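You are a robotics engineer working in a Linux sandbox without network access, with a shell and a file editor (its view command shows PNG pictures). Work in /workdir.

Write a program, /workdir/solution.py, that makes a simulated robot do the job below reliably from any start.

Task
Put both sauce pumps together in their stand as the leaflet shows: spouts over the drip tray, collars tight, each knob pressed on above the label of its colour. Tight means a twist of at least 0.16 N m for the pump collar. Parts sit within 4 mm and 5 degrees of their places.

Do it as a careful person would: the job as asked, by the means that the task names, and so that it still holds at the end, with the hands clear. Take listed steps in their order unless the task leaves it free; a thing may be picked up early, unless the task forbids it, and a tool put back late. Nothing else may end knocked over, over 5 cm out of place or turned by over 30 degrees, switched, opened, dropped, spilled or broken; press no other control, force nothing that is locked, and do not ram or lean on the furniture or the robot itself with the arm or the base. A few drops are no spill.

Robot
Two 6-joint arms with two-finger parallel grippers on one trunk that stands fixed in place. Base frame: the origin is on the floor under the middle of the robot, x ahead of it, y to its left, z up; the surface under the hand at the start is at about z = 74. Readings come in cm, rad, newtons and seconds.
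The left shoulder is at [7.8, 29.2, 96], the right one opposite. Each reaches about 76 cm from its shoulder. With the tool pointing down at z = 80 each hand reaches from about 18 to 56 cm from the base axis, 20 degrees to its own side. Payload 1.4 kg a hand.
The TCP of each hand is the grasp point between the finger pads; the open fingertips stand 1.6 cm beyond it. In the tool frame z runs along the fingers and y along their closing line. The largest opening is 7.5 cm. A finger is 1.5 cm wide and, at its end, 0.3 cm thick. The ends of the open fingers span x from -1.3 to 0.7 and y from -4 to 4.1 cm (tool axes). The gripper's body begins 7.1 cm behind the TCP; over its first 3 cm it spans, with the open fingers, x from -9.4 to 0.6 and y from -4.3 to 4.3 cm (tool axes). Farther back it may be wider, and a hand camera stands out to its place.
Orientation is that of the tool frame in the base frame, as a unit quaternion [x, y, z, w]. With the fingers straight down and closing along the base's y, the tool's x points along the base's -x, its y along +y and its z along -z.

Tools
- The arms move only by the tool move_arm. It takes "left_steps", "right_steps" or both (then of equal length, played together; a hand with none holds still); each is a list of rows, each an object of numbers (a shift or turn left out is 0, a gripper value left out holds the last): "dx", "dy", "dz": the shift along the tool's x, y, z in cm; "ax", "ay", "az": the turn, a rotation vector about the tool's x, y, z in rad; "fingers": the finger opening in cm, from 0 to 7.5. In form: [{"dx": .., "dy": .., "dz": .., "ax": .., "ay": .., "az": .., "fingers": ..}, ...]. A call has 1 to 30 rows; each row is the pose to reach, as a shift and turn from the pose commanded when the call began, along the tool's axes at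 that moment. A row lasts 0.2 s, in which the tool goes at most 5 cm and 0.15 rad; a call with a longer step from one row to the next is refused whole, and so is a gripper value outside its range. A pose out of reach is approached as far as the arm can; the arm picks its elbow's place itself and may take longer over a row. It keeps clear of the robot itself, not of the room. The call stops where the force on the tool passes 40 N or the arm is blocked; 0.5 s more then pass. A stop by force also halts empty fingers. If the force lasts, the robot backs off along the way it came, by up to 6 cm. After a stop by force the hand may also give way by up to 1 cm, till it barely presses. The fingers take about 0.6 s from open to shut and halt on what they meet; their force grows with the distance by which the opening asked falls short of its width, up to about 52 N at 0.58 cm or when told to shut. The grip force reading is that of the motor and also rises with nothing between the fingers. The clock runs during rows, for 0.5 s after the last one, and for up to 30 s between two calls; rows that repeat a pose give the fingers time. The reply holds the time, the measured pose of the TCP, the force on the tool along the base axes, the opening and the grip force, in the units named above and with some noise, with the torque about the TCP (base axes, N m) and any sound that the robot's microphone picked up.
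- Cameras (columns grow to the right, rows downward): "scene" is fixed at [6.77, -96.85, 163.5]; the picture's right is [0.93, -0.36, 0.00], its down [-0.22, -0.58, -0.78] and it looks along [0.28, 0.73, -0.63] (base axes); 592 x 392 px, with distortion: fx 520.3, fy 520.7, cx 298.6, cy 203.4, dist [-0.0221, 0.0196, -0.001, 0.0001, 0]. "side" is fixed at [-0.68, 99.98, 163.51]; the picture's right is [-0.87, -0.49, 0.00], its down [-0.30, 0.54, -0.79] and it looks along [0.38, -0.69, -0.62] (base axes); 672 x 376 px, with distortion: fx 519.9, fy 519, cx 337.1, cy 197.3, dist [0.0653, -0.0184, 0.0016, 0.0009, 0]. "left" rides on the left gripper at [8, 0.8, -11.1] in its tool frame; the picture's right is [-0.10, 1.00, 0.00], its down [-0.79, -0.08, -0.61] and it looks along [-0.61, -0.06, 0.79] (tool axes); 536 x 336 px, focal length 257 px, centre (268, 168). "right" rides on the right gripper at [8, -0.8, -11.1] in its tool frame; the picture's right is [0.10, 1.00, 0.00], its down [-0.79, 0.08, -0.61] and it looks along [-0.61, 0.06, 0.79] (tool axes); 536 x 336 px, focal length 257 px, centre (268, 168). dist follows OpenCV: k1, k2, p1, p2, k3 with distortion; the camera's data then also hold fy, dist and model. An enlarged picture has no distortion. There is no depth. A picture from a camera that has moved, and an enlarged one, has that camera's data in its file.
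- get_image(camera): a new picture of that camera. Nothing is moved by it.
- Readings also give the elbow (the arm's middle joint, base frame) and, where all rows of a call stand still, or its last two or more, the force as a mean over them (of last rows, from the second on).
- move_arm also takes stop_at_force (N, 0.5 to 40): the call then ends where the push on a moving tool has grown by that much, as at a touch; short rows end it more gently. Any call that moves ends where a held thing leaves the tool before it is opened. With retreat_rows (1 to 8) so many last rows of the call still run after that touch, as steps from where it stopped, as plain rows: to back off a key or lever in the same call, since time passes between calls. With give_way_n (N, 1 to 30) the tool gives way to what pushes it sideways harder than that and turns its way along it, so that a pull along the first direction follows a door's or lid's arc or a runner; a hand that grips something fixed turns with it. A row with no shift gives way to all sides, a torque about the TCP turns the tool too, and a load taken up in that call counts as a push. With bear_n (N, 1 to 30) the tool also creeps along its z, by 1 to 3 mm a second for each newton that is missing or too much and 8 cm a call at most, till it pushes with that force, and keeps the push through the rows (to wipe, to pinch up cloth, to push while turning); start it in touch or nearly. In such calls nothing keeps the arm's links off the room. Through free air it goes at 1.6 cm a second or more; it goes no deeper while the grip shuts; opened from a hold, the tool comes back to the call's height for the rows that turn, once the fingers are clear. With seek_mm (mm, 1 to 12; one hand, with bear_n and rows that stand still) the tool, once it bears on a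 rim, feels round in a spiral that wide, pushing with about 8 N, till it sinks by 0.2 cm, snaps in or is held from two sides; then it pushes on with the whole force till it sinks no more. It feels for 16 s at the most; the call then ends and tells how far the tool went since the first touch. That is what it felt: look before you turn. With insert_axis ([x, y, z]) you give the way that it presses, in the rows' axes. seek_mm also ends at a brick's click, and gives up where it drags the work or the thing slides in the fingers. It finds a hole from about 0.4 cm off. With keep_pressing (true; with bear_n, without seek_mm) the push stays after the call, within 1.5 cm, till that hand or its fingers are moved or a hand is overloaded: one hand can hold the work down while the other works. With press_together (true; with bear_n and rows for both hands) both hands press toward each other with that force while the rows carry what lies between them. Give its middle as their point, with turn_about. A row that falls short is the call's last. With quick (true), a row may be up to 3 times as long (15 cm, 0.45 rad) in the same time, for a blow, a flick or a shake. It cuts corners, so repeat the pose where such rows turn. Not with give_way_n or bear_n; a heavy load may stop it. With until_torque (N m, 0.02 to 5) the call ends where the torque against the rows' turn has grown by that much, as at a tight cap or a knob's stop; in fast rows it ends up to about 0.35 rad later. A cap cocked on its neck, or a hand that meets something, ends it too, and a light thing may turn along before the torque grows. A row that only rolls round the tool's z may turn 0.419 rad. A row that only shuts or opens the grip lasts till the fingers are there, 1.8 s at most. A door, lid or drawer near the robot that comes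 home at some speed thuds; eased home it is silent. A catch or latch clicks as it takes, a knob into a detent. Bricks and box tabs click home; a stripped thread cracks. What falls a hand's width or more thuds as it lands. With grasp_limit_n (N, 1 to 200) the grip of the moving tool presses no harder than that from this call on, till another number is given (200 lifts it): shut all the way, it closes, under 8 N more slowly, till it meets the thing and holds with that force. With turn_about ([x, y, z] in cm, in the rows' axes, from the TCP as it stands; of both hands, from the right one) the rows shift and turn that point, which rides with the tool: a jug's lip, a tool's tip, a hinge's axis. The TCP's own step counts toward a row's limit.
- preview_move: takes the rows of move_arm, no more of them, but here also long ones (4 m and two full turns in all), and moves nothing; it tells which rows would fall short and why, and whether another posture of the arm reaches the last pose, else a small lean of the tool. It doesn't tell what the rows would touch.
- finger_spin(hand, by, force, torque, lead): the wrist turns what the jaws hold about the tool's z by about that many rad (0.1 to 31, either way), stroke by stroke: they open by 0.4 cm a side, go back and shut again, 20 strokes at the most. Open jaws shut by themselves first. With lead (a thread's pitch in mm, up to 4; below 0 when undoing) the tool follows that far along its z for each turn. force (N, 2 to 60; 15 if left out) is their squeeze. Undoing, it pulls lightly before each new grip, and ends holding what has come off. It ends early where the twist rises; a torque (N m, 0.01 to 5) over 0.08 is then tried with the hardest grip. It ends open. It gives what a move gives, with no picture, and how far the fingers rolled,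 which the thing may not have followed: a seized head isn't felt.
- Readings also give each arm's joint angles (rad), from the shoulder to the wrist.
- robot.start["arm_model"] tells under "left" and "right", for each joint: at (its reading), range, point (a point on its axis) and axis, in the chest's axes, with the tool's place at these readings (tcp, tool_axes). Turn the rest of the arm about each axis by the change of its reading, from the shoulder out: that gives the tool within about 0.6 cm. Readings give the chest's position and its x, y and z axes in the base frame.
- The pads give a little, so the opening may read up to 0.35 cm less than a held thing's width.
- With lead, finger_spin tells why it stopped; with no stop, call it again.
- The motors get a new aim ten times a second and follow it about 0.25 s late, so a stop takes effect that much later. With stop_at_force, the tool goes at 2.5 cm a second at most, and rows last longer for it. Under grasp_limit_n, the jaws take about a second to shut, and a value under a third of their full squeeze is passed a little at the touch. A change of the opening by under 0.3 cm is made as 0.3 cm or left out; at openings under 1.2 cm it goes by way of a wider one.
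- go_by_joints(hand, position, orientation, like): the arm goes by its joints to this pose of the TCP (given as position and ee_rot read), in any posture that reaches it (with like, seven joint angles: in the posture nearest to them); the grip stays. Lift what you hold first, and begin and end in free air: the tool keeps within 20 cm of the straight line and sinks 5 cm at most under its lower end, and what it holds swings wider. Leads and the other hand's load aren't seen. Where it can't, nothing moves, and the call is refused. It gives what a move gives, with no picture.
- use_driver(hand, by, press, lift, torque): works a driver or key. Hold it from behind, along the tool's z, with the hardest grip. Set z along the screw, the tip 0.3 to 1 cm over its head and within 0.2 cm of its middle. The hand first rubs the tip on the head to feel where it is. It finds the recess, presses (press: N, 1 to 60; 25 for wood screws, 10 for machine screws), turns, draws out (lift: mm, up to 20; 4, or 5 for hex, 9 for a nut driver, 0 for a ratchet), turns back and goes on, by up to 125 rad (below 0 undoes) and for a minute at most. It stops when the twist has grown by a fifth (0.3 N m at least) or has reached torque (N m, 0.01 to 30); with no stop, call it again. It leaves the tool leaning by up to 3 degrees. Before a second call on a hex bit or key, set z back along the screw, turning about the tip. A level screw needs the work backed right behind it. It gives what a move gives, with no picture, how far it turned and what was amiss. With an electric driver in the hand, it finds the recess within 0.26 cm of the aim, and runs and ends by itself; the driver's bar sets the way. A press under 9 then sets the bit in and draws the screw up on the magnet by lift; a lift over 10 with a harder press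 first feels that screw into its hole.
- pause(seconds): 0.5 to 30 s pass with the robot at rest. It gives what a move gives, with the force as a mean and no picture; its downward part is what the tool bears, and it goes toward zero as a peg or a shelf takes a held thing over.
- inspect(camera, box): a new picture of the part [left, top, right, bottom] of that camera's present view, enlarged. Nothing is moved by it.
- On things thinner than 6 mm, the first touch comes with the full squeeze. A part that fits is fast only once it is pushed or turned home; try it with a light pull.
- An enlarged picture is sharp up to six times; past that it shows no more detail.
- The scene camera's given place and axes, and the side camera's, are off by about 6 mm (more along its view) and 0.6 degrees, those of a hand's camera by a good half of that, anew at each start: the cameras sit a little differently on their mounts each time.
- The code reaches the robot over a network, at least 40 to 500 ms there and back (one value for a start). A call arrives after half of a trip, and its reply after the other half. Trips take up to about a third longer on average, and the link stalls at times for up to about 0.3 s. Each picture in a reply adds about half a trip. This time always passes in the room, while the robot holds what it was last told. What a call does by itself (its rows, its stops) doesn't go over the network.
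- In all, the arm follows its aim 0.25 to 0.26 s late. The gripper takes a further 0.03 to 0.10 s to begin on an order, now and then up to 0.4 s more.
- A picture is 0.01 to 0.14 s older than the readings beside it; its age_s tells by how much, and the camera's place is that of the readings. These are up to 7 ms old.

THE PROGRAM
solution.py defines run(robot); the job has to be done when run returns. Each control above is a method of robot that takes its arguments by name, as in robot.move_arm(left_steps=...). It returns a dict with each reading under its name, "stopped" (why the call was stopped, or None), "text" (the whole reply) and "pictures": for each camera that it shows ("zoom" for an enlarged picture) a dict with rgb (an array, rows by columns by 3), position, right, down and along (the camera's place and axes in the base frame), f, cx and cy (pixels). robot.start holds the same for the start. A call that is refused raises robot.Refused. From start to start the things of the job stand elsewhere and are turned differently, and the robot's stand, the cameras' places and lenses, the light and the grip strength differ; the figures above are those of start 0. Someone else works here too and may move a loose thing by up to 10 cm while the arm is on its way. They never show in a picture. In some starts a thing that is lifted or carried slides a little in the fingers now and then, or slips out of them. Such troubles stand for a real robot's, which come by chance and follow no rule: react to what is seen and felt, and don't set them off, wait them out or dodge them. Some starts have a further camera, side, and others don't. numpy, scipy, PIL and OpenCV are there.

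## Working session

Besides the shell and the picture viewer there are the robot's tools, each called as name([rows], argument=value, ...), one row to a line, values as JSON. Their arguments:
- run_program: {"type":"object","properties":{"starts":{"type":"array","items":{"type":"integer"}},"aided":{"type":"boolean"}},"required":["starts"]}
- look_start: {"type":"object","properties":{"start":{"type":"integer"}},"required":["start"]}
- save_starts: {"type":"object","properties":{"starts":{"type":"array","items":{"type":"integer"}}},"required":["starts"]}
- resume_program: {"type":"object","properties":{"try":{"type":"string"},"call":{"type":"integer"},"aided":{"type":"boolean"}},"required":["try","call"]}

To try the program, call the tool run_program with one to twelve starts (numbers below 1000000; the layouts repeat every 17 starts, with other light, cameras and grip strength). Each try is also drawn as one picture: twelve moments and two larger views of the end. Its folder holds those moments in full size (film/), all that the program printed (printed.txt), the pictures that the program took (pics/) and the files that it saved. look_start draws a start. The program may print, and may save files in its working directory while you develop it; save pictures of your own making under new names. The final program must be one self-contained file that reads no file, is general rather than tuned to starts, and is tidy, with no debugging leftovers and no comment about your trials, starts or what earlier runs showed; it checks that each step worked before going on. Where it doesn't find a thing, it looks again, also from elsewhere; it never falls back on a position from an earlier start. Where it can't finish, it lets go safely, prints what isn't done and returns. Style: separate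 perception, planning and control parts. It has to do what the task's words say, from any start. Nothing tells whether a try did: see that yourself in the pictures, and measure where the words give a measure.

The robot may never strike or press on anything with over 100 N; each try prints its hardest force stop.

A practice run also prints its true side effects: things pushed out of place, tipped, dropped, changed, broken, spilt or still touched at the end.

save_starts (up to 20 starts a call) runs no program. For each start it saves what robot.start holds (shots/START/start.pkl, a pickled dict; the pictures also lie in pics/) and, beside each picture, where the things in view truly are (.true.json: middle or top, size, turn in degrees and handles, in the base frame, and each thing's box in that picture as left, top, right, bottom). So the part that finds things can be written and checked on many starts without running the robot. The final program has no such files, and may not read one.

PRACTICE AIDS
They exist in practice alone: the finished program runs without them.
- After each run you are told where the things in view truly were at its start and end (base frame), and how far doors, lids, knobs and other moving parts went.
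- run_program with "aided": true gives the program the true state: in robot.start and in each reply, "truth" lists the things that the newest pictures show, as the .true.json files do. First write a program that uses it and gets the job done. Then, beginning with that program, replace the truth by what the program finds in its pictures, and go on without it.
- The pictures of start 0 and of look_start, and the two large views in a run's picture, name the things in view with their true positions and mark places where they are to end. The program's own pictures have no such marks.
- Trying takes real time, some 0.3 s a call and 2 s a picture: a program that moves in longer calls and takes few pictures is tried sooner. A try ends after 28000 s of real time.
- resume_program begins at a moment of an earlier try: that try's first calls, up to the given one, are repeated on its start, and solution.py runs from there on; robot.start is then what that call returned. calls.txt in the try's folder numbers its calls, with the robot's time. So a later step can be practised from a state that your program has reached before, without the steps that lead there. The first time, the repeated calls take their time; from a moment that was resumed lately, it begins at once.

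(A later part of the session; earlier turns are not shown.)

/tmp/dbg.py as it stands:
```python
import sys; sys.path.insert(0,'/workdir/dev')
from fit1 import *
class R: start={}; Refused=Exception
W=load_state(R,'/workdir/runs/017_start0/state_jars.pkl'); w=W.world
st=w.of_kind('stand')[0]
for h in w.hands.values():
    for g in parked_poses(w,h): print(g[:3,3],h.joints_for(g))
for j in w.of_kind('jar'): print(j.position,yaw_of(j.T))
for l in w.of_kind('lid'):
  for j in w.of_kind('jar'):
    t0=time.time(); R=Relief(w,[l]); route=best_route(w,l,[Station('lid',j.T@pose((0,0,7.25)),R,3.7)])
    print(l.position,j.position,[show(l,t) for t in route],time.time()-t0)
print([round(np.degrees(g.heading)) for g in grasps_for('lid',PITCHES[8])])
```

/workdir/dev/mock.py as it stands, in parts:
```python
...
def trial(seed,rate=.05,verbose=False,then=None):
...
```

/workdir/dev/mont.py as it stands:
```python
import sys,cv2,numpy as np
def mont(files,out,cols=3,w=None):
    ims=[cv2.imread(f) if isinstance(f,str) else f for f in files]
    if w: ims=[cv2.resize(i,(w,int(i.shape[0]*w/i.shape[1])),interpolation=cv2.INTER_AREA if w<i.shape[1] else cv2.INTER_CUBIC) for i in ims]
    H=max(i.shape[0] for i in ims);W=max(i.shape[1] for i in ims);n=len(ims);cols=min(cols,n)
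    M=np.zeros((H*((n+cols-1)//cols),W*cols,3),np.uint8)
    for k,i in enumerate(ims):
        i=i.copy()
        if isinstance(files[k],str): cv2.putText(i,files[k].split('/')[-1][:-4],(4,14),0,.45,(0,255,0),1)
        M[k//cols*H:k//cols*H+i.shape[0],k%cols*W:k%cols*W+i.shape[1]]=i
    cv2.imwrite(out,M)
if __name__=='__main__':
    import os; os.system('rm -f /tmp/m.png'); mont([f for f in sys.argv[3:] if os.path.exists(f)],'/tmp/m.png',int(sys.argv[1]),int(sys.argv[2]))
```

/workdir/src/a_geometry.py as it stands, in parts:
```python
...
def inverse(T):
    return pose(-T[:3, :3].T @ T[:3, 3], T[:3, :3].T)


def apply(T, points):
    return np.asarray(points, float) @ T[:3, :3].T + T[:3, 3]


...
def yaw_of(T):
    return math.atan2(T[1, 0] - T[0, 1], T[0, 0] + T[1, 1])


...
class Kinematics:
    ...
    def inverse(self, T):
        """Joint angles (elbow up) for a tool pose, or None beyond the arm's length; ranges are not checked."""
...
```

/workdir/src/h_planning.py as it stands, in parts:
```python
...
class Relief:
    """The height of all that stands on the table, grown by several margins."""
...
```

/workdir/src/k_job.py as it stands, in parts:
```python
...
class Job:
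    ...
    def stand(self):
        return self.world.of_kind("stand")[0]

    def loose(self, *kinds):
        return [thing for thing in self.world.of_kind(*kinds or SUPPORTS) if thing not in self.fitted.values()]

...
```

```bash
cd /workdir; cat src/i_control.py; cat /tmp/mock1.txt | wc -l
```

```text
from h_planning import *  # build:drop

# ---------------------------------------------------------------- control


class Trouble(Exception):
    """A step did not work as planned."""


class Arm:
    """Drives one soft arm so that its hand gets to true poses.

    The command is the wanted joint readings, plus a learnt bias against sag, plus the offset that makes the
    joints' springs give a wanted force. A small tremor keeps the joints from sticking.
    """

    STIFFNESS = np.array([80.0, 80.0, 80.0, 10.0, 10.0, 10.0])
    TREMOR = np.array([9, 21, -19, 21, 12, 12]) / 1000
    SLACK = np.array([1.2, 4.5, 1.5, 1.5, 1.2, 1.2]) / 1000
    MOST_BIAS = np.array([8, 20, 20, 40, 25, 12]) / 1000

    def __init__(self, world, hand):
        self.world, self.hand, self.kinematics = world, hand, hand.kinematics
        self.command, self.bias, self.lead = hand.q.copy(), np.zeros(6), np.zeros(6)
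        self.reply = world.robot.start

    def send(self, commands, fingers=None, **options):
        """Play these joint commands, a row each, with one opening or one for each. Returns whether all rows ran."""
        openings = np.broadcast_to(fingers, len(commands))
        for first in range(0, len(commands), 30):
            rows, start = [], inverse(self.kinematics.forward(self.command))
            for q, opening in zip(commands[first:first + 30], openings[first:]):
                step = start @ self.kinematics.forward(q)
                rows.append(dict(zip(("dx", "dy", "dz", "ax", "ay", "az"), map(float, [*step[:3, 3], *rotvec(step)]))))
                if opening is not None:
                    rows[-1]["fingers"] = float(opening)
            self.call(self.world.robot.move_arm, **{self.hand.name + "_steps": rows}, **options)
            if self.reply["stopped"] or any("out of reach" in key for key in self.reply):
                self.stay()
                return False
            self.command = q
        return True

    def call(self, control, **arguments):
        try:
            self.reply = control(**arguments)
        except self.world.robot.Refused as refusal:
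            raise Trouble(f"a move was refused ({refusal})") from refusal
        self.world.read(self.reply)

    def stay(self):
        """After a move that ended early, make the command agree with where the arm is."""
        self.command, T = self.hand.q.copy(), self.hand.nominal
        if not self.reply["stopped"]:
            self.call(self.world.robot.go_by_joints, hand=self.hand.name, position=T[:3, 3].tolist(),
                      orientation=Rotation.from_matrix(T[:3, :3]).as_quat().tolist(),
                      like=list(self.reply[self.hand.name + "_joint angles"]))

    def go(self, commands, fingers=None):
        if not self.send(commands, fingers):
            raise Trouble("the arm was stopped on its way")

    def paced(self, path, speed):
        """Commands along a joint path at up to speed (cm a row), easing in and out."""
        path = np.vstack([self.command, path])
        poses = [self.kinematics.forward(q) for q in path]
        lengths = np.array([max(d, 30 * a, 1e-6) for d, a in map(gap, poses, poses[1:])])
        along = np.concatenate([[0], np.cumsum(lengths)])
        s = np.linspace(0, 1, 2 + int(1.25 * along[-1] / speed))[1:]
        s = s - 0.25 * np.sin(2 * math.pi * s) / (2 * math.pi)
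        return np.column_stack([np.interp(s * along[-1], along, column) for column in path.T])

    def offset_for(self, q, wrench, at):
        """The command offset with which the hand exerts wrench (N, N m) at the point at."""
        points, axes, _ = self.kinematics.joints_in_space(q)
        return (cross(axes, at - points) @ wrench[:3] / 100 + axes @ wrench[3:]) / self.STIFFNESS

    def shiver(self, commands, strength=1.0):
        """The commands with the tremor laid over them; it dies away at the last one."""
        sizes = np.concatenate([[0.5], np.full(len(commands) - 1, 0.9), np.linspace(1, 0.3, 7), [0]])
        commands = np.vstack([commands] + [commands[-1]] * 8)
        return commands + (sizes * (-1.0) ** np.arange(len(sizes))[::-1])[:, None] * strength * self.TREMOR

    def error(self, goal, point):
        """How far a point (tool frame) is from where goal would have it, and the turn that is missing."""
        T = self.hand.T
        return apply(goal, point) - apply(T, point), rotvec(goal[:3, :3] @ T[:3, :3].T)

    def joints_for(self, goal):
        q = self.hand.joints_for(goal)
        if self.kinematics.margin(q) < 0:
            raise Trouble("a pose is out of reach")
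        return q

    def travel(self, goal, held=None, fingers=None):
        legs = plan_path(self.world, self.hand, goal, held, fingers)
        if legs is None:
            raise Trouble("there is no free way for the hand")
        path = np.array([self.hand.q, *itertools.chain(*legs)]) + self.bias
        self.lean_towards(path[-1] - path[max(-4, -len(path))])
        commands = self.paced(path[1:], 2.5 if held else 3.5)
        opens = fingers is not None and fingers > self.hand.opening
        top = np.linalg.norm(commands - path[len(legs[0]) + opens * len(legs[1])], axis=1).argmin()
        self.go(commands, [None] * top + [fingers] * (len(commands) - top))

    def lean_towards(self, change):
        self.lead = np.where(np.abs(change) > 0.0016, self.SLACK * np.sign(change), self.lead)

    def glide(self, goal, speed=0.5, tremor=1.0, wrench=None, at=None):
        """Go straight to the goal, slowly; with a wrench, exert it there on the point at."""
        path = straight_path(self.hand, self.hand.T, goal)
        if path is None:
            raise Trouble("a pose is out of reach")
        self.lean_towards(path[-1] - self.hand.q)
        offset = 0 if wrench is None else self.offset_for(path[-1], np.array(wrench, float), at)
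        commands = self.paced(np.array(path) + self.bias + self.lead + offset, speed)
        self.go(self.shiver(commands, tremor) if np.any(tremor) else commands)

    def bear(self, goal, newtons, at):
        self.glide(goal, 0.3, wrench=(0, 0, -newtons, 0, 0, 0), at=at)

    def follow(self, poses):
        """Go briskly through these poses."""
        self.go(self.paced(np.array([self.joints_for(T) for T in poses]) + self.bias, 3.0))

    def sweep(self, poses, force):
        """Go through these poses, a row each, while the pads exert this force."""
        path = np.array([self.joints_for(T) for T in poses])
        lead = self.SLACK * np.tanh(np.gradient(path, axis=0) / 0.003)
        offsets = [self.offset_for(q, np.append(force, (0, 0, 0)), apply(T, PAD)) for q, T in zip(path, poses)]
        self.lead = lead[-1]
        self.go(self.shiver(path + self.bias + lead + offsets)[[*range(len(path) - 1), -1]])

    def push(self, at, newtons):
        """Press down on the point at and ease off again; returns whether something was heard to snap."""
        rest = self.hand.q + self.bias
        offset = self.offset_for(self.hand.q, np.array([0, 0, -newtons, 0, 0, 0]), at)
        share = np.concatenate([np.linspace(0.15, 1, 12), np.ones(4), np.linspace(1, 0, 9)])
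        self.send(rest + share[:, None] * offset + 0.5 * (share > 0)[:, None] * np.outer((-1.0) ** np.arange(len(share)), self.TREMOR))
        return any(sound in str(self.reply.get("heard")) for sound in ("snap", "click"))

    def wrench(self, at):
        """The force and torque that the joints' springs exert on the point at."""
        springs = np.array([self.offset_for(self.hand.q, axis, at) for axis in np.eye(6)]).T
        usual, friction = np.diag(np.square([4, 4, 5, 0.15, 0.15, 1.0])), np.diag(np.square([2, 4, 3, 3, 2, 2]) / 1e6)
        stretch = self.command - self.bias - self.lead - self.hand.q
        return usual @ springs.T @ np.linalg.solve(springs @ usual @ springs.T + friction, stretch)

    def withdraw(self):
        """Stop pushing, open the fingers a little and lift them off whatever they are at."""
        hand = self.hand
        if hand.T[2, 3] < TABLE + 19:
            self.send(self.paced([hand.q + self.bias], 1.0))
            self.set_fingers(min(OPEN, hand.opening + 1.5))
            path = straight_path(hand, hand.T, shifted(hand.T, 5 * UP))
            if path is not None:
                self.send(self.paced(np.array(path) + self.bias, 1.0))

    def learn(self, goal, gain=0.5):
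        step = gain * np.clip(self.joints_for(goal) - self.hand.q, -0.015, 0.015)
        self.bias = np.clip(self.bias + step, -self.MOST_BIAS, self.MOST_BIAS)

    def settle(self, goal, point=(0, 0, 0), within=0.08, rounds=6):
        """Move on in free air until the point (tool frame) is near its place. Returns what is left."""
        for k in range(rounds + 1):
            shift, turn = self.error(goal, point)
            miss = max(np.linalg.norm(shift * [1, 1, 0.4]), 5 * np.linalg.norm(turn))
            self.trace(k, shift, turn, miss)  # build:drop
            if k > 1 and miss > 0.9:
                raise Trouble("something holds the hand back")
            if miss < within or k == rounds:
                return miss
            off = np.abs(self.joints_for(goal) - self.hand.q) / self.TREMOR
            self.glide(goal, tremor=np.clip(off / 0.12, 0.3, 1) if k else 1.0)
            self.learn(goal)

    def trace(self, *what):  # build:drop
        pass  # build:drop

    def set_fingers(self, opening, limit=200.0):
        self.send([self.command] * 3, opening, grasp_limit_n=limit)
3
```

```bash
cd /workdir; sleep 570; wc -l < /tmp/mock1.txt; grep -v "^[0-9]* ok .*| *$" /tmp/mock1.txt | cut -c1-260
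```

```text
51
150 FAIL no way was found to bring a tray to its place stand [61. -4.] moves 0 t3 tray[77. 27.] barrel[ 78. -41.] | 
165 ok stand [61. -9.] moves 16 t23  | collar.take:hand-stand(0.01)
168 FAIL no way was found to bring a collar to its place stand [62.  6.] moves 10 t27 barrel[54. -7.] | 
186 FAIL no way was found to bring a lid to its place stand [61.  2.] moves 6 t37 barrel[58. 42.] knob[ 51. -12.] | 
```

```bash
cd /workdir; cat dev/dbg.py; cat dev/stub.py; cat dev/sum.sh; cat dev/drops.py
```

```text
"""dev hooks for the whole job"""
import os; os.environ.setdefault('OPENBLAS_NUM_THREADS','1')
import sys,time,pickle,signal,traceback; sys.path[:0]=['/workdir/src','/workdir/dev']
import j_skills,k_job
from k_job import *
from models import from_truth
from ex import watchdog
cv2.setNumThreads(1); np.set_printoptions(precision=2,suppress=True,linewidth=250)
N=[0]; R=[None]; T0=time.time(); TR=j_skills.TR
OUT=open('log.txt','a',buffering=1) if 'runs' in os.getcwd() else sys.stdout
def P(*a): print(f'[{R[0].n if R[0] else 0}]',*a,file=OUT)
def note(self,a,good):
    if not a.views or not a.things: return
    N[0]+=1; ims=[]
    for c,pic in a.views.items():
        im=pic.rgb[...,::-1].copy()
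        for (cc,t),o in a.outlines.items():
            for p in o.pixels if cc is c else (): cv2.circle(im,tuple(np.rint(p*16).astype(int)),11,(0,255,0) if good else (0,0,255),-1,cv2.LINE_AA,4)
        ims.append(cv2.resize(im,(im.shape[1]*336//im.shape[0],336),interpolation=cv2.INTER_AREA))
    cv2.imwrite(f'v{R[0].n:04d}_{N[0]:04d}.jpg',np.hstack(ims),[1,80])
    name=lambda t:getattr(t,'kind','fing')[:4]
    P(f'     v{N[0]} {"".join(c.name[:2] for c in a.views)} s{a.score:.2f} u{a.surprise:.1f}','' if good else 'REJ',' '.join(name(t)+'/'.join('%.0f'%(100*m) for (c,tt),m in a.met.items() if tt is t) for t in list(a.support)[:5]))
def audit(world):
    """compare the belief with the truth, where there is one"""
    out=[]
    for t in world.things:
        c=[x for x in R[0].truth or () if x['name'].endswith(t.kind) and any(k in x['name'] for k in('pump','sauce','drip')) and t.kind in CENTRE]
        if c and R[0].n-R[0].told<6:
            p=apply(t.T,CENTRE[t.kind]); x=min(c,key=lambda x:np.linalg.norm(p-x['centre'])); d=x['centre']-p
            if np.linalg.norm(d)<12: out.append((t,d,x))
    return out
CENTRE=dict(jar=(0,0,4),lid=(-1.85,0,2.8),barrel=(0,0,5.05),plunger=(0,0,6.7),tray=(0,0,.9),collar=(0,0,1.4),knob=(0,0,1.5))
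_locate=Worker.locate
def locate(s,views,thing,*a):
    try: _locate(s,views,thing,*a)
    finally:
        A=audit(s.world); off=np.median([d for _,d,_ in A],0) if len(A)>2 else 0
        for t,d,x in A:
            if t is thing: P('     truth' if np.linalg.norm(d-off)<.35 else 'OFF TRUTH',t.kind,(d-off),'tilt',x.get('tilt'),round(np.degrees(tilt_of(t.T))))
Worker.locate=locate
World.note=note
_refit=World.refit; DUMPS=[0]
def refit(s,views,things,loosen,*a):
    before=s.belief.save(); sup=_refit(s,views,things,loosen,*a)
    if min(sup.values(),default=1)<.6 and DUMPS[0]<6 and R[0] and not a:
        DUMPS[0]+=1; after=s.belief.save(); s.belief.restore(before); r=s.robot; s.robot=None; g=s.ground; s.ground=None
        for t in s.things: t.shape=None
        raw={c:(cv2.imencode('.png',p.rgb)[1],p.f,p.centre,p.stated) for c,p in views.items()}
        pickle.dump((s,raw,things,R[0].truth),open(f'poor_{R[0].n:04d}_{DUMPS[0]}.pkl','wb')); s.robot=r; s.ground=g
        for t in s.things: t.shape=SHAPES[t.kind]
        s.belief.restore(after)
    return sup
World.refit=refit
def load_poor(path):
    w,raw,things,truth=pickle.load(open(path,'rb'))
    for t in w.things: t.shape=SHAPES[t.kind]
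    views={c:Picture(dict(rgb=cv2.imdecode(b,1),f=f,cx=ce[0]+.5,cy=ce[1]+.5,position=S[:3,3],right=S[:3,0],down=S[:3,1],along=S[:3,2])) for c,(b,f,ce,S) in raw.items()}
    return w,views,things,truth
def _log(s,*a):
    if a[0]=='MOVE':
        _,t,tr=a; S=tr.socket.seat()
        a=('MOVE',t.kind,t.position.round(),round(np.degrees(yaw_of(t.T))),'tilt',round(np.degrees(tilt_of(t.T))),'cost %.1f'%tr.cost,tr.hand.name,'p',round(np.degrees(tr.pick.pitch)),'h',round(np.degrees(wrap(yaw_of(t.T)+tr.pick.heading))),round(np.degrees(wrap(yaw_of(S)+tr.place.heading))),'to',S[:3,3].round(),round(np.degrees(yaw_of(S))),'t%.0f'%(time.time()-T0))
    P(*a) if str(a[0]).isupper() else P('  ',*a)
    if a[0]=='TROUBLE': print(R[0].n,*a)
Worker.log=_log
def _trace(s,k,sh,tu,miss):
    if k==0: TR.clear()
    TR.append(round(10*float(miss),1))
Arm.trace=_trace
Finder.verdict=lambda s,kind,thing,score,rough,fine:P('   FOUND' if fine>.6 else '   no   ',kind,thing.position.round(1),'tilt %.0f %.2f %.2f %.2f'%(np.degrees(tilt_of(thing.T)),score,rough,fine))
class Counted:
    def __init__(s,robot,n=0): s._r=robot; s.n=n; s.start=robot.start; s.Refused=robot.Refused; s.truth=robot.start.get('truth'); s.told=n; R[0]=s
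    def __getattr__(s,name):
        f=getattr(s._r,name)
        def g(**k):
            r=f(**k); s.n+=1
            if r.get('truth'): s.truth=[x for x in (s.truth or ()) if s.n-s.told<2 and not any(x['name']==y['name'] and np.linalg.norm(np.subtract(x['centre'],y['centre']))<1.5 for y in r['truth'])]+r['truth']; s.told=s.n
            if r.get('heard'): P('HEARD',r['heard'])
            if any('out of reach' in k for k in r): P('SHORT',[(k,r[k]) for k in r if 'out of reach' in k])
            if r.get('stopped'): P('STOP',r['stopped'][:150])
            return r
        return g
def draw_ground(w,name='ground.png'):
    Rf=Relief(w); h=np.clip((Rf.layers[0]-74)*9,0,255).astype(np.uint8); im=cv2.applyColorMap(h,cv2.COLORMAP_JET); im[(h==0)&~Rf.table]=0
    cv2.imwrite(name,im[::-1,::-1])
def checkpoint(job,name):
    w=job.world; r=w.robot; w.robot=None; c=job.carry; job.carry=None
    if name=='explored': draw_ground(w)
    for a in job.worker.arms.values(): a.reply={k:v for k,v in a.reply.items() if k not in('pictures','truth')}
    for t in w.things: t.shape=None
    pickle.dump((job,r.n),open(f'state_{r.n:04d}_{name}.pkl','wb')); w.robot=r; job.carry=c
    for t in w.things: t.shape=SHAPES[t.kind]
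    P('SAVED',name)
    if name in STOP: raise SystemExit
STOP=set()
Job.checkpoint=checkpoint
def load(robot,path):
    job,n=pickle.load(open(path,'rb')); job.failed=[]; job.finder.__dict__.setdefault('strays',{}); job.finder.__dict__.setdefault('merits',{}); job.worker.__dict__.setdefault('snapped',set()); job.world.robot=Counted(robot,n) if robot else None
    for t in job.world.things: t.shape=SHAPES[t.kind]
    return job
def main(robot,state=None,limit=2400,no_side=False,then=None):
    watchdog(limit)
    if state: job=load(robot,state)
    else:
        if no_side: robot.start['pictures'].pop('side',None)
        job=Job(Counted(robot))
    try:
        (then(job) if then else job.steps() if state else job.do()); print('DONE',R[0].n,round(time.time()-T0),round(time.process_time()))
    except Trouble as e:
        P(traceback.format_exc()); job.give_up(e)
    except SystemExit as e: print('EXIT',e,R[0].n)
import sys; sys.path.insert(0,'/workdir/dev')
from dbg import *
def run(robot):
    main(robot,no_side=int(os.getcwd().split('start')[-1])%2==1)
#!/bin/bash
# usage: sum.sh RUN
for d in /workdir/runs/$1_start*; do echo "== $(basename $d) $(tail -1 $d/printed.txt | cut -c1-100)"; grep -hE "TROUBLE|SHORT|STOP|OFF TRUTH|HEARD (thud|crack)|twists|CHECK|pulled" $d/log.txt | cut -c1-${2:-110} | head -${3:-14}; done
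"""practice only: let things fall on purpose, to try the recovery"""
from dbg import *
PLAN={}
_bring=Carry.bring
def bring(s):
    f=PLAN.pop(s.thing.kind,None)
    if f is None: return _bring(s)
    if f>0:
        path=plan_path(s.world,s.hand,s.tool(s.socket.tip+s.socket.depth+2.5),s.thing)
        path=np.array(path[:max(2,int(f*len(path)))]); s.arm.go(s.arm.paced(path+s.arm.bias,2.5))
    P('DROP',s.thing.kind,s.thing.position.round(1)); s.arm.set_fingers(min(7.5,s.hand.opening+1.2)); s.world.robot.pause(seconds=2)
    raise Trouble('dropped')
Carry.bring=bring
def right(job,kind):
    job.worker.search(lambda:not job.finder.strays)
    if job.finder.strays: raise Trouble('not found')
    t=[t for t in job.world.things if t.kind==kind][-1]
    job.world.robot.get_image(camera='scene')
    P('NOW',kind,t.position.round(1),'tilt %.0f'%np.degrees(tilt_of(t.T)),[(x['name'],x['centre'],x.get('tilt')) for x in R[0].truth if x['name'].endswith(kind)],apply(t.T,CENTRE[kind]))
    if tilt_of(t.T)<0.03 and t.position[2]<74.2: return True
    job.set_aside(t); return False
def drops(job,plan):
    job.worker.explore(); job.checkpoint('explored')
    for kind,f in plan:
        t=min(job.loose(kind),key=lambda t:t.position[0]); PLAN[kind]=f
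        socket=Socket(kind,None,apply(job.stand.T,(0,0,18 if f else 8))-(0,0,9))
        route=best_route(job.world,t,[socket]) or [way_aside(job.world,t)]
        try: job.move(t,route[0])
        except Trouble as e: P('TROUBLE',e); job.recover(e)
        PLAN.clear()
        try: job.persist(right,job,kind); print('righted',kind,R[0].n)
        except Trouble as e: print('FAILED',kind,e,R[0].n); job.finder.strays.clear()
        job.checkpoint('after_'+kind)
    job.worker.park_all()
```

```bash
cd /workdir; cat dev/mock.py
```

```text
"""offline kinematic mock of the whole job, with a collision audit.  usage: mock.py FIRST LAST [outlier rate] [v]"""
import os; os.environ.setdefault('OPENBLAS_NUM_THREADS','1')
import sys,glob,pickle,time,traceback; sys.path[:0]=['/workdir/src','/workdir/dev']
from k_job import *
cv2.setNumThreads(1); np.set_printoptions(precision=1,suppress=True,linewidth=250)
STATES=sorted(p for r in('034','036','038') for p in glob.glob(f'/workdir/runs/{r}_start*/state_*_explored.pkl') if '036_start33' not in p)
def load(path):
    job,n=pickle.load(open(path,'rb')); job.failed=[]; job.finder.__dict__.setdefault('strays',{}); job.worker.__dict__.setdefault('snapped',set())
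    for t in job.world.things: t.shape=SHAPES[t.kind]
    for h in job.world.hands.values(): h.rounding=np.eye(4); h.known=None
    return job
class C: width=0; phase=''; events={}; log=[]; rng=None; job=None; last={}; touch=(); verbose=False; moves=0; person=0.04; rows=0
def say(*a):
    C.log.append(' '.join(map(str,a)))
    if C.verbose: print(C.log[-1])
Arm.STIFFNESS=np.full(6,1e9); Arm.TREMOR=np.full(6,1e-9); Arm.SLACK=np.zeros(6); Screwing.LEAD=1.6
Arm.shiver=lambda s,c,strength=1:np.array(c)
nothing=lambda *a,**k:None
Belief.measure=Belief.redefine=Placed.jolt=nothing
def hand_to(s,carrier,sigmas=None):
    T=s.T; s.value,s.carrier=inverse(np.eye(4) if carrier is None else carrier.T)@T,carrier
Placed.hand_to=hand_to; Placed.doubt=lambda *a:np.zeros(6); Placed.motion_in=lambda *a:np.zeros((6,6))
World.views=World.fit=World.refit=lambda *a,**k:{}
def event(what,d):
    key=(C.phase,what)
    if d<C.events.get(key,9): C.events[key]=d
def audit(arm):
    hand,w=arm.hand,arm.world; T=hand.T
    if hand in C.last and gap(C.last[hand][0],T)[0]<.3 and gap(C.last[hand][0],T)[1]<.03 and abs(C.last[hand][1]-hand.opening)<.2: return
    C.last[hand]=T,hand.opening
    held=[t for t in w.things if t.carrier is hand]; cloud=apply(T,hand_cloud(round(hand.opening*5)/5,hand.side))
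    movers=[('hand',cloud[cloud[:,2]<TABLE+19]),('arm',arm_cloud(hand,hand.q))]+[('held '+t.kind,apply(t.T,t.shape.surface(.5))) for t in held]
    for name,pts in movers:
        if not len(pts): continue
        if name=='hand' and pts[:,2].min()<TABLE+.05: event('hand-table',pts[:,2].min()-TABLE)
        d=C.clutter.headroom(pts,0).min()
        if d<0: event(name+'-clutter',d)
        for t in w.things:
            if t in held or (name[:4]=='held' and t in C.touch): continue
            near=pts[np.linalg.norm(pts-apply(t.T,t.shape.middle),axis=1)<t.shape.radius+.5]
            if name=='hand' and t is C.target: near=near[apply(inverse(T),near)[:,2]<-3.5] if C.closing else near
            if len(near):
                d=t.shape.distance(apply(inverse(t.T),near)).min()
                if d<(0 if t is C.target or t in C.touch else .08): event(f'{name}-{t.kind}'+'*'*(t is C.target),d)
    other=C.job.worker.other(hand); d=arms_apart(hand,hand.q,other,other.q)
    if d<9.5: event('arms',d-10)
def send(s,commands,fingers=None,**options):
    hand=s.hand
    aim=None
    for q,f in zip(commands,np.broadcast_to(fingers,len(commands))):
        fingers=aim=aim if f is None else f
        q=np.array(q); d,a=gap(hand.kinematics.forward(hand.q),hand.kinematics.forward(q)); C.rows+=1
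        if d>5 or a>.15: event('long row',-max(d/5,a/.15))
        if hand.kinematics.margin(q)<-.001: event('joint limit',hand.kinematics.margin(q))
        q0,o0=hand.q,hand.opening; o1=o0 if fingers is None else o0+np.clip(max(fingers,C.width if 'grasp_limit_n' in options else 0)-o0,-2.5,2.5)
        if fingers is not None and 'grasp_limit_n' in options: C.closing=True
        for u in np.linspace(0,1,2+int(d/1.2))[1:]:
            hand.q=q0+u*(q-q0); hand.opening=float(o0+u*(o1-o0)); hand.nominal=hand.kinematics.forward(hand.q); hand.terms=hand.error_terms(hand.q); hand.known=None
            audit(s)
        if fingers and 'grasp_limit_n' in options and o1>C.width+.5: C.closing=False
        s.command=q
    s.reply={'stopped':None,s.hand.name+'_wrist_torque':[0,0,0]}
    return True
Arm.send=send; Arm.push=lambda *a:True; Arm.learn=nothing
Arm.wrench=lambda s,at:np.array([0,0,0,0,0,-.4*(C.screw.height()<Screwing.HOME+.05)])
def wrap_method(cls,name,before=None,after=None):
    f=getattr(cls,name)
    def g(s,*a,**k):
        old=C.phase; C.phase=f'{getattr(getattr(s,"thing",None),"kind","")}.{name}'
        if before: before(s,*a)
        try: r=f(s,*a,**k)
        finally: C.phase=old
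        if after: after(s,*a)
        return r
    setattr(cls,name,g)
def b_take(s): C.width=s.grasp.hold.width; C.target=s.thing; C.touch=s.world.of_kind('rack')*(s.thing.kind=='plunger')+s.world.of_kind('stand')*bool(s.world.floor_at(s.thing.position))
def b_insert(s): C.touch=s.socket.supports()+[t for t in s.world.things if t.carrier in s.socket.supports() and t.kind in('barrel','collar','plunger')]
def b_bring(s): C.touch=list(C.touch)+[s.socket.support]*bool(s.socket.tip)
def b_screw(s,*a): C.width=s.hold.width; C.target=s.collar; C.screw=s
for n,b in(('take',b_take),('bring',b_bring),('insert',b_insert),('let_go',None)): wrap_method(Carry,n,b)
for n in('approach','grip','leave','stroke'): wrap_method(Screwing,n,b_screw)
wrap_method(Worker,'park')
def b_pull(s,thing,pull): C.target=thing; C.width=0; C.closing=True; C.moves+=1; say('PULL',thing.kind,thing.position,pull.hand.name,pull.shift)
wrap_method(Worker,'draw_nearer',b_pull)
_sweep=Arm.sweep
def sweep(s,poses,force):
    if C.phase!='.draw_nearer': return _sweep(s,poses,force)
    t=C.target; T=t.T; t.hand_to(s.hand); C.touch=s.world.of_kind('stand')*bool(s.world.floor_at(t.position)); _sweep(s,poses,force); t.hand_to(None); C.pulled=t
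    t.value=T; s.world.things.remove(t); C.hidden=t
Arm.sweep=sweep
_lose=Finder.lose
def lose(s,thing,*g):
    if thing not in s.world.things: s.world.things.append(thing)
    _lose(s,thing,*g)
Finder.lose=lose
_tool=Carry.tool; Carry.tool=lambda s,h,*a:_tool(s,max(h,0),*a)
def search(s,found):
    if found(): return
    s.park_all()
    for t,poses in list(s.finder.strays.items()):
        T=poses[0] if len(poses)>1 and C.hidden is t else poses[-1]
        s.world.add(t.kind,T,[.1]*6).colour=t.colour; del s.finder.strays[t]
Worker.search=search; C.hidden=None; C.closing=False; C.target=None
def fits(w,thing,T,others,gap_=.5):
    pts=apply(T,thing.shape.surface(.7)); floor=w.floor_at(T[:3,3])
    if (C.clutter.headroom(pts,2)<0).any() or not C.clutter.table[C.clutter.cells(pts)].all(): return False
    for o in others:
        if o is thing or np.linalg.norm(o.position-T[:3,3])>o.shape.radius+thing.shape.radius+12: continue
        p=pts[pts[:,2]>TABLE+floor+.6] if o.kind=='stand' and floor else pts
        if o.shape.distance(apply(inverse(o.T),p)).min()<(.2 if o.kind=='stand' else gap_): return False
        if o.kind=='stand' and floor and o.shape.distance(apply(inverse(o.T),pts+.1*UP)).min()<0: return False
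        if o.kind!='stand' and max(cv2.pointPolygonTest(cv2.convexHull(a[:,:2].astype(np.float32)),tuple(map(float,b[:2])),False) for a,b in((o.points(),T[:3,3]),(pts,o.position)))>0: return False
    return True
def find_again(s,thing):
    if thing.kind!='plunger' and thing.carrier is None and C.rng.random()<C.person:
        for _ in range(30):
            T=shifted(thing.T,np.append(C.rng.uniform(4,10)*unit(C.rng.normal(size=2)),0)); T[2,3]=TABLE
            if not s.world.floor_at(T[:3,3]) and reachable(T) and fits(s.world,thing,T,[t for t in s.world.things if not in_hand(t)],1.0):
                say('PERSON',thing.kind,thing.position,T[:3,3]); thing.value=T; C.person/=4; raise Lost(thing)
Worker.find_again=find_again; Worker.take_stock=nothing
def log(s,*a):
    if a[0]=='MOVE':
        _,t,tr=a; S=tr.socket.seat(); C.moves+=1
        say('MOVE',t.kind,t.position.round(),round(np.degrees(yaw_of(t.T))),'cost %.1f'%tr.cost,tr.hand.name,'p',round(np.degrees(tr.pick.pitch)),'h',round(np.degrees(wrap(yaw_of(t.T)+tr.pick.heading))),round(np.degrees(wrap(yaw_of(S)+tr.place.heading))),'to',S[:3,3].round())
    elif a[0]=='TROUBLE':
        if 'not where it was' not in a[1]: C.events['TROUBLE',a[1]]=0
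        say(*a,[f.name for f in traceback.extract_tb(sys.exc_info()[2])][2:])
Worker.log=log
def reachable(T): return 25<T[0,3]<80 and min(np.hypot(T[0,3]-7.8,T[1,3]-y) for y in(29.2,-29.2))<74.5
POOL=[]
def layout(seed,rate):
    rng=C.rng=np.random.default_rng(seed); job=load(STATES[seed%len(STATES)]); w=job.world; stand=job.stand
    if not POOL:
        for p in STATES:
            j=load(p); POOL.append({k:sorted((t.position-j.stand.position for t in j.world.of_kind(k)),key=lambda p:p[1]) for k in SUPPORTS})
    C.clutter=Relief(w,w.things); C.job=job; odd=[]
    if rate<0: return job,odd
    placed=w.of_kind('stand','rack','plunger')
    for kind in('tray','jar','lid','barrel','collar','knob'):
        for k,t in enumerate(w.of_kind(kind)):
            out=rng.random()<rate*dict(tray=.3,jar=.5,lid=1,barrel=3,collar=1.2,knob=1.2)[kind]
            for n in range(3000):
                p=np.array([rng.uniform(-28,19),rng.uniform(-42,51),0]) if out or n>200 else POOL[rng.integers(len(POOL))][kind][k]+rng.normal(size=3)*1.5
                yaw=rng.uniform(-3.15,3.15) if kind!='tray' else rng.normal()*.3
                T=flat_pose(*(stand.position+p)[:2],TABLE,yaw); T[2,3]+=w.floor_at(T[:3,3])
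                if reachable(T) and fits(w,t,T,placed,1.0): break
            t.value=T; placed.append(t)
            if out or n>200: odd.append(f'{kind}{T[:2,3].round()}')
    return job,odd
def trial(seed,rate=.05,verbose=False,then=None):
    t0=time.process_time(); C.events={}; C.log=[]; C.last={}; C.verbose=verbose; C.moves=C.rows=0; C.person=.04; C.phase=''
    job,odd=layout(seed,rate)
    for a in job.worker.arms.values(): a.bias=np.zeros(6); a.lead=np.zeros(6); a.command=a.hand.q.copy()
    try: (then or Job.steps)(job); result='ok'
    except Trouble as e: result='FAIL '+str(e)
    except Exception: result='CRASH '+traceback.format_exc()[-600:]
    ev=' '.join(f'{p}:{w}({d:.2f})' for (p,w),d in C.events.items())
    print(seed,result,'stand',job.stand.position[:2].round(),'moves',C.moves,'t%.0f'%(time.process_time()-t0),' '.join(odd),'|',ev,flush=True)
    return job
def quiet(a): trial(*a)
if __name__=='__main__':
    a,b=int(sys.argv[1]),int(sys.argv[2]); rate=float(sys.argv[3]) if len(sys.argv)>3 else .05
    if len(sys.argv)>4 or b-a==1:
        for s in range(a,b): trial(s,rate,True)
    else:
        import multiprocessing as mp
        with mp.Pool(2) as pool: list(pool.imap_unordered(quiet,[(s,rate) for s in range(a,b)]))
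```

```bash
cd /workdir; cat > /tmp/look.py <<'E'
import sys; sys.path[:0]=['/workdir/dev']
from mock import *
s=int(sys.argv[1]); job=trial(s,float(sys.argv[2]),True)
w=job.world
print('stand',job.stand.position,np.degrees(yaw_of(job.stand.T)))
for t in job.loose(): print(t.kind,t.position,apply(inverse(job.stand.T),t.position),round(np.degrees(yaw_of(t.T))))
Rf=Relief(w); h=np.clip((Rf.layers[0]-74)*9,0,255).astype(np.uint8); im=cv2.applyColorMap(h,cv2.COLORMAP_JET); im[(h==0)&~Rf.table]=0
cv2.imwrite(f'/tmp/g{s}.png',im[::-1,::-1])
E
for s in 168 186; do timeout 250 python3 /tmp/look.py $s 0.1 | cut -c1-170 | tail -22; done; python3 dev/mont.py 2 640 /tmp/g168.png /tmp/g186.png
```

```text
MOVE tray [41. -2. 74.] 8 cost 2.8 left p 34 h 8 0 to [53.  6. 74.]
MOVE jar [56. 25. 74.] -167 cost 3.1 left p 42 h 13 0 to [62. 12. 74.]
MOVE barrel [61.  4. 74.] -109 cost 2.5 left p 50 h -19 -40 to [39.  3. 74.]
MOVE jar [ 63. -15.  74.] 124 cost 5.7 right p 54 h 34 90 to [62.  1. 74.]
MOVE lid [ 70. -26.  74.] 29 cost 4.1 right p 54 h 39 10 to [62.  1. 82.]
MOVE lid [70. 40. 74.] 36 cost 2.9 left p 50 h 16 -20 to [62. 12. 82.]
MOVE barrel [39.  3. 74.] -130 cost 3.0 left p 54 h -40 -10 to [63. 12. 76.]
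MOVE barrel [54. -7. 74.] 0 cost 3.7 left p 58 h -20 -10 to [63.  1. 76.]
MOVE plunger [46. 25. 74.] 0 cost 3.4 left p 62 h 0 -20 to [63.  1. 76.]
MOVE plunger [46. 36. 74.] 0 cost 2.8 left p 54 h 10 -20 to [63. 12. 76.]
168 FAIL no way was found to bring a collar to its place stand [62.  6.] moves 10 t37 barrel[54. -7.] | 
stand [61.9  6.4 74. ] -0.03604987137993743
knob [ 48.  -12.3  74. ] [-13.9 -18.7  -0. ] -116
collar [ 50.4 -19.7  74. ] [-11.5 -26.1  -0. ] 112
collar [70.8 -0.8 74. ] [ 8.9 -7.2  0. ] -9
knob [ 36.  -25.1  74. ] [-25.9 -31.5  -0.1] -47
MOVE tray [ 42. -10.  74.] -14 cost 2.8 left p 34 h -14 1 to [52.  2. 74.]
PERSON tray [ 42.2 -10.   74. ] [39.5 -6.  74. ]
TROUBLE the tray is not where it was ['move', 'run', 'g', 'take', 'hover', 'find_again']
MOVE tray [39. -6. 74.] -14 cost 2.8 left p 34 h -14 1 to [52.  2. 74.]
MOVE jar [57. 19. 74.] 145 cost 3.8 left p 46 h -35 1 to [61.  7. 74.]
MOVE jar [ 61. -18.  74.] 145 cost 2.9 right p 50 h -35 1 to [61. -3. 74.]
MOVE lid [67. 35. 74.] -70 cost 2.6 left p 46 h 0 -10 to [ 39. -11.  74.]
MOVE lid [ 39. -11.  74.] -80 cost 2.8 left p 50 h -100 -19 to [61.  7. 82.]
186 FAIL no way was found to bring a lid to its place stand [61.  2.] moves 6 t53 barrel[58. 42.] knob[ 51. -12.] | 
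stand [61.4  2.1 74. ] 0.5037443598644237
lid [ 79.4 -31.1  74. ] [ 17.7 -33.4  -0. ] 29
knob [ 37.5 -31.2  74. ] [-24.1 -33.1   0. ] 54
collar [ 44. -24.  74.] [-17.6 -26.    0. ] -18
collar [36.5  7.6 74. ] [-24.8   5.7   0. ] 74
barrel [57.6 41.6 74. ] [-3.4 39.5  0. ] -19
plunger [45.2 20.7 74.4] [-16.   18.8   0.4] 0
barrel [34.6 18.6 74. ] [-26.6  16.7   0. ] -44
plunger [45.1 31.7 74.4] [-16.   29.7   0.4] 0
knob [ 50.6 -12.   74. ] [-10.9 -14.    0. ] -51
```

View /tmp/m.png

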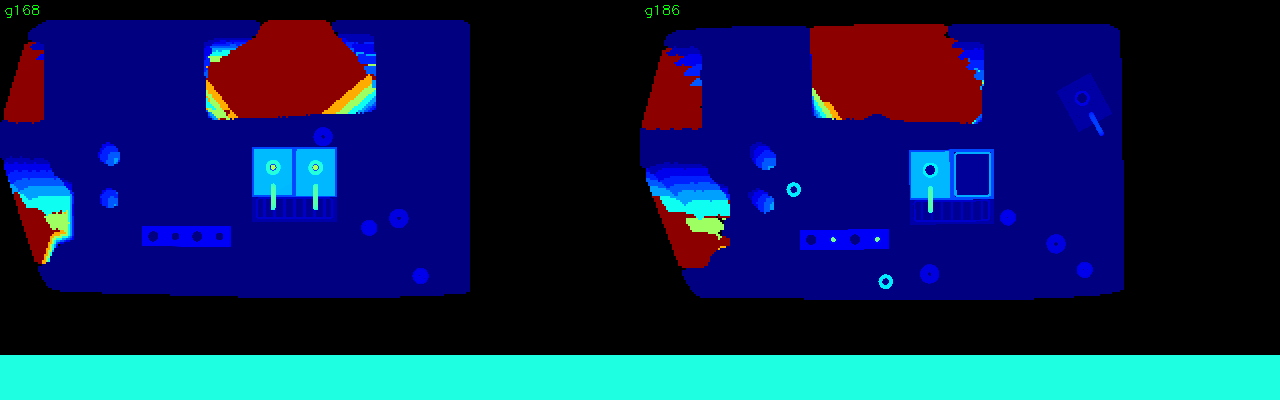

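```bash
cd /workdir; pkill -f dev/mock.py; wc -l < /tmp/mock1.txt; grep -v "^[0-9]* ok .*| *$" /tmp/mock1.txt | cut -c1-200; cp dev/stub.py solution.py; rm -rf /tmp/src_039; cp -r src /tmp/src_039; df -h /workdir | tail -1; du -sh runs; python3 -c "
for s in (104,108,98,105,106,95,103,94,92,93,96,97): print(s,s%17,end='; ')"
```

```text
61
150 FAIL no way was found to bring a tray to its place stand [61. -4.] moves 0 t3 tray[77. 27.] barrel[ 78. -41.] | 
165 ok stand [61. -9.] moves 16 t23  | collar.take:hand-stand(0.01)
168 FAIL no way was found to bring a collar to its place stand [62.  6.] moves 10 t27 barrel[54. -7.] | 
186 FAIL no way was found to bring a lid to its place stand [61.  2.] moves 6 t37 barrel[58. 42.] knob[ 51. -12.] | 
206 FAIL no way was found to bring a lid to its place stand [62. -9.] moves 3 t17  | 
/dev/vda        252G  9.4G   72G  12% /
6.6G	runs
104 2; 108 6; 98 13; 105 3; 106 4; 95 10; 103 1; 94 9; 92 7; 93 8; 96 11; 97 12; 
```

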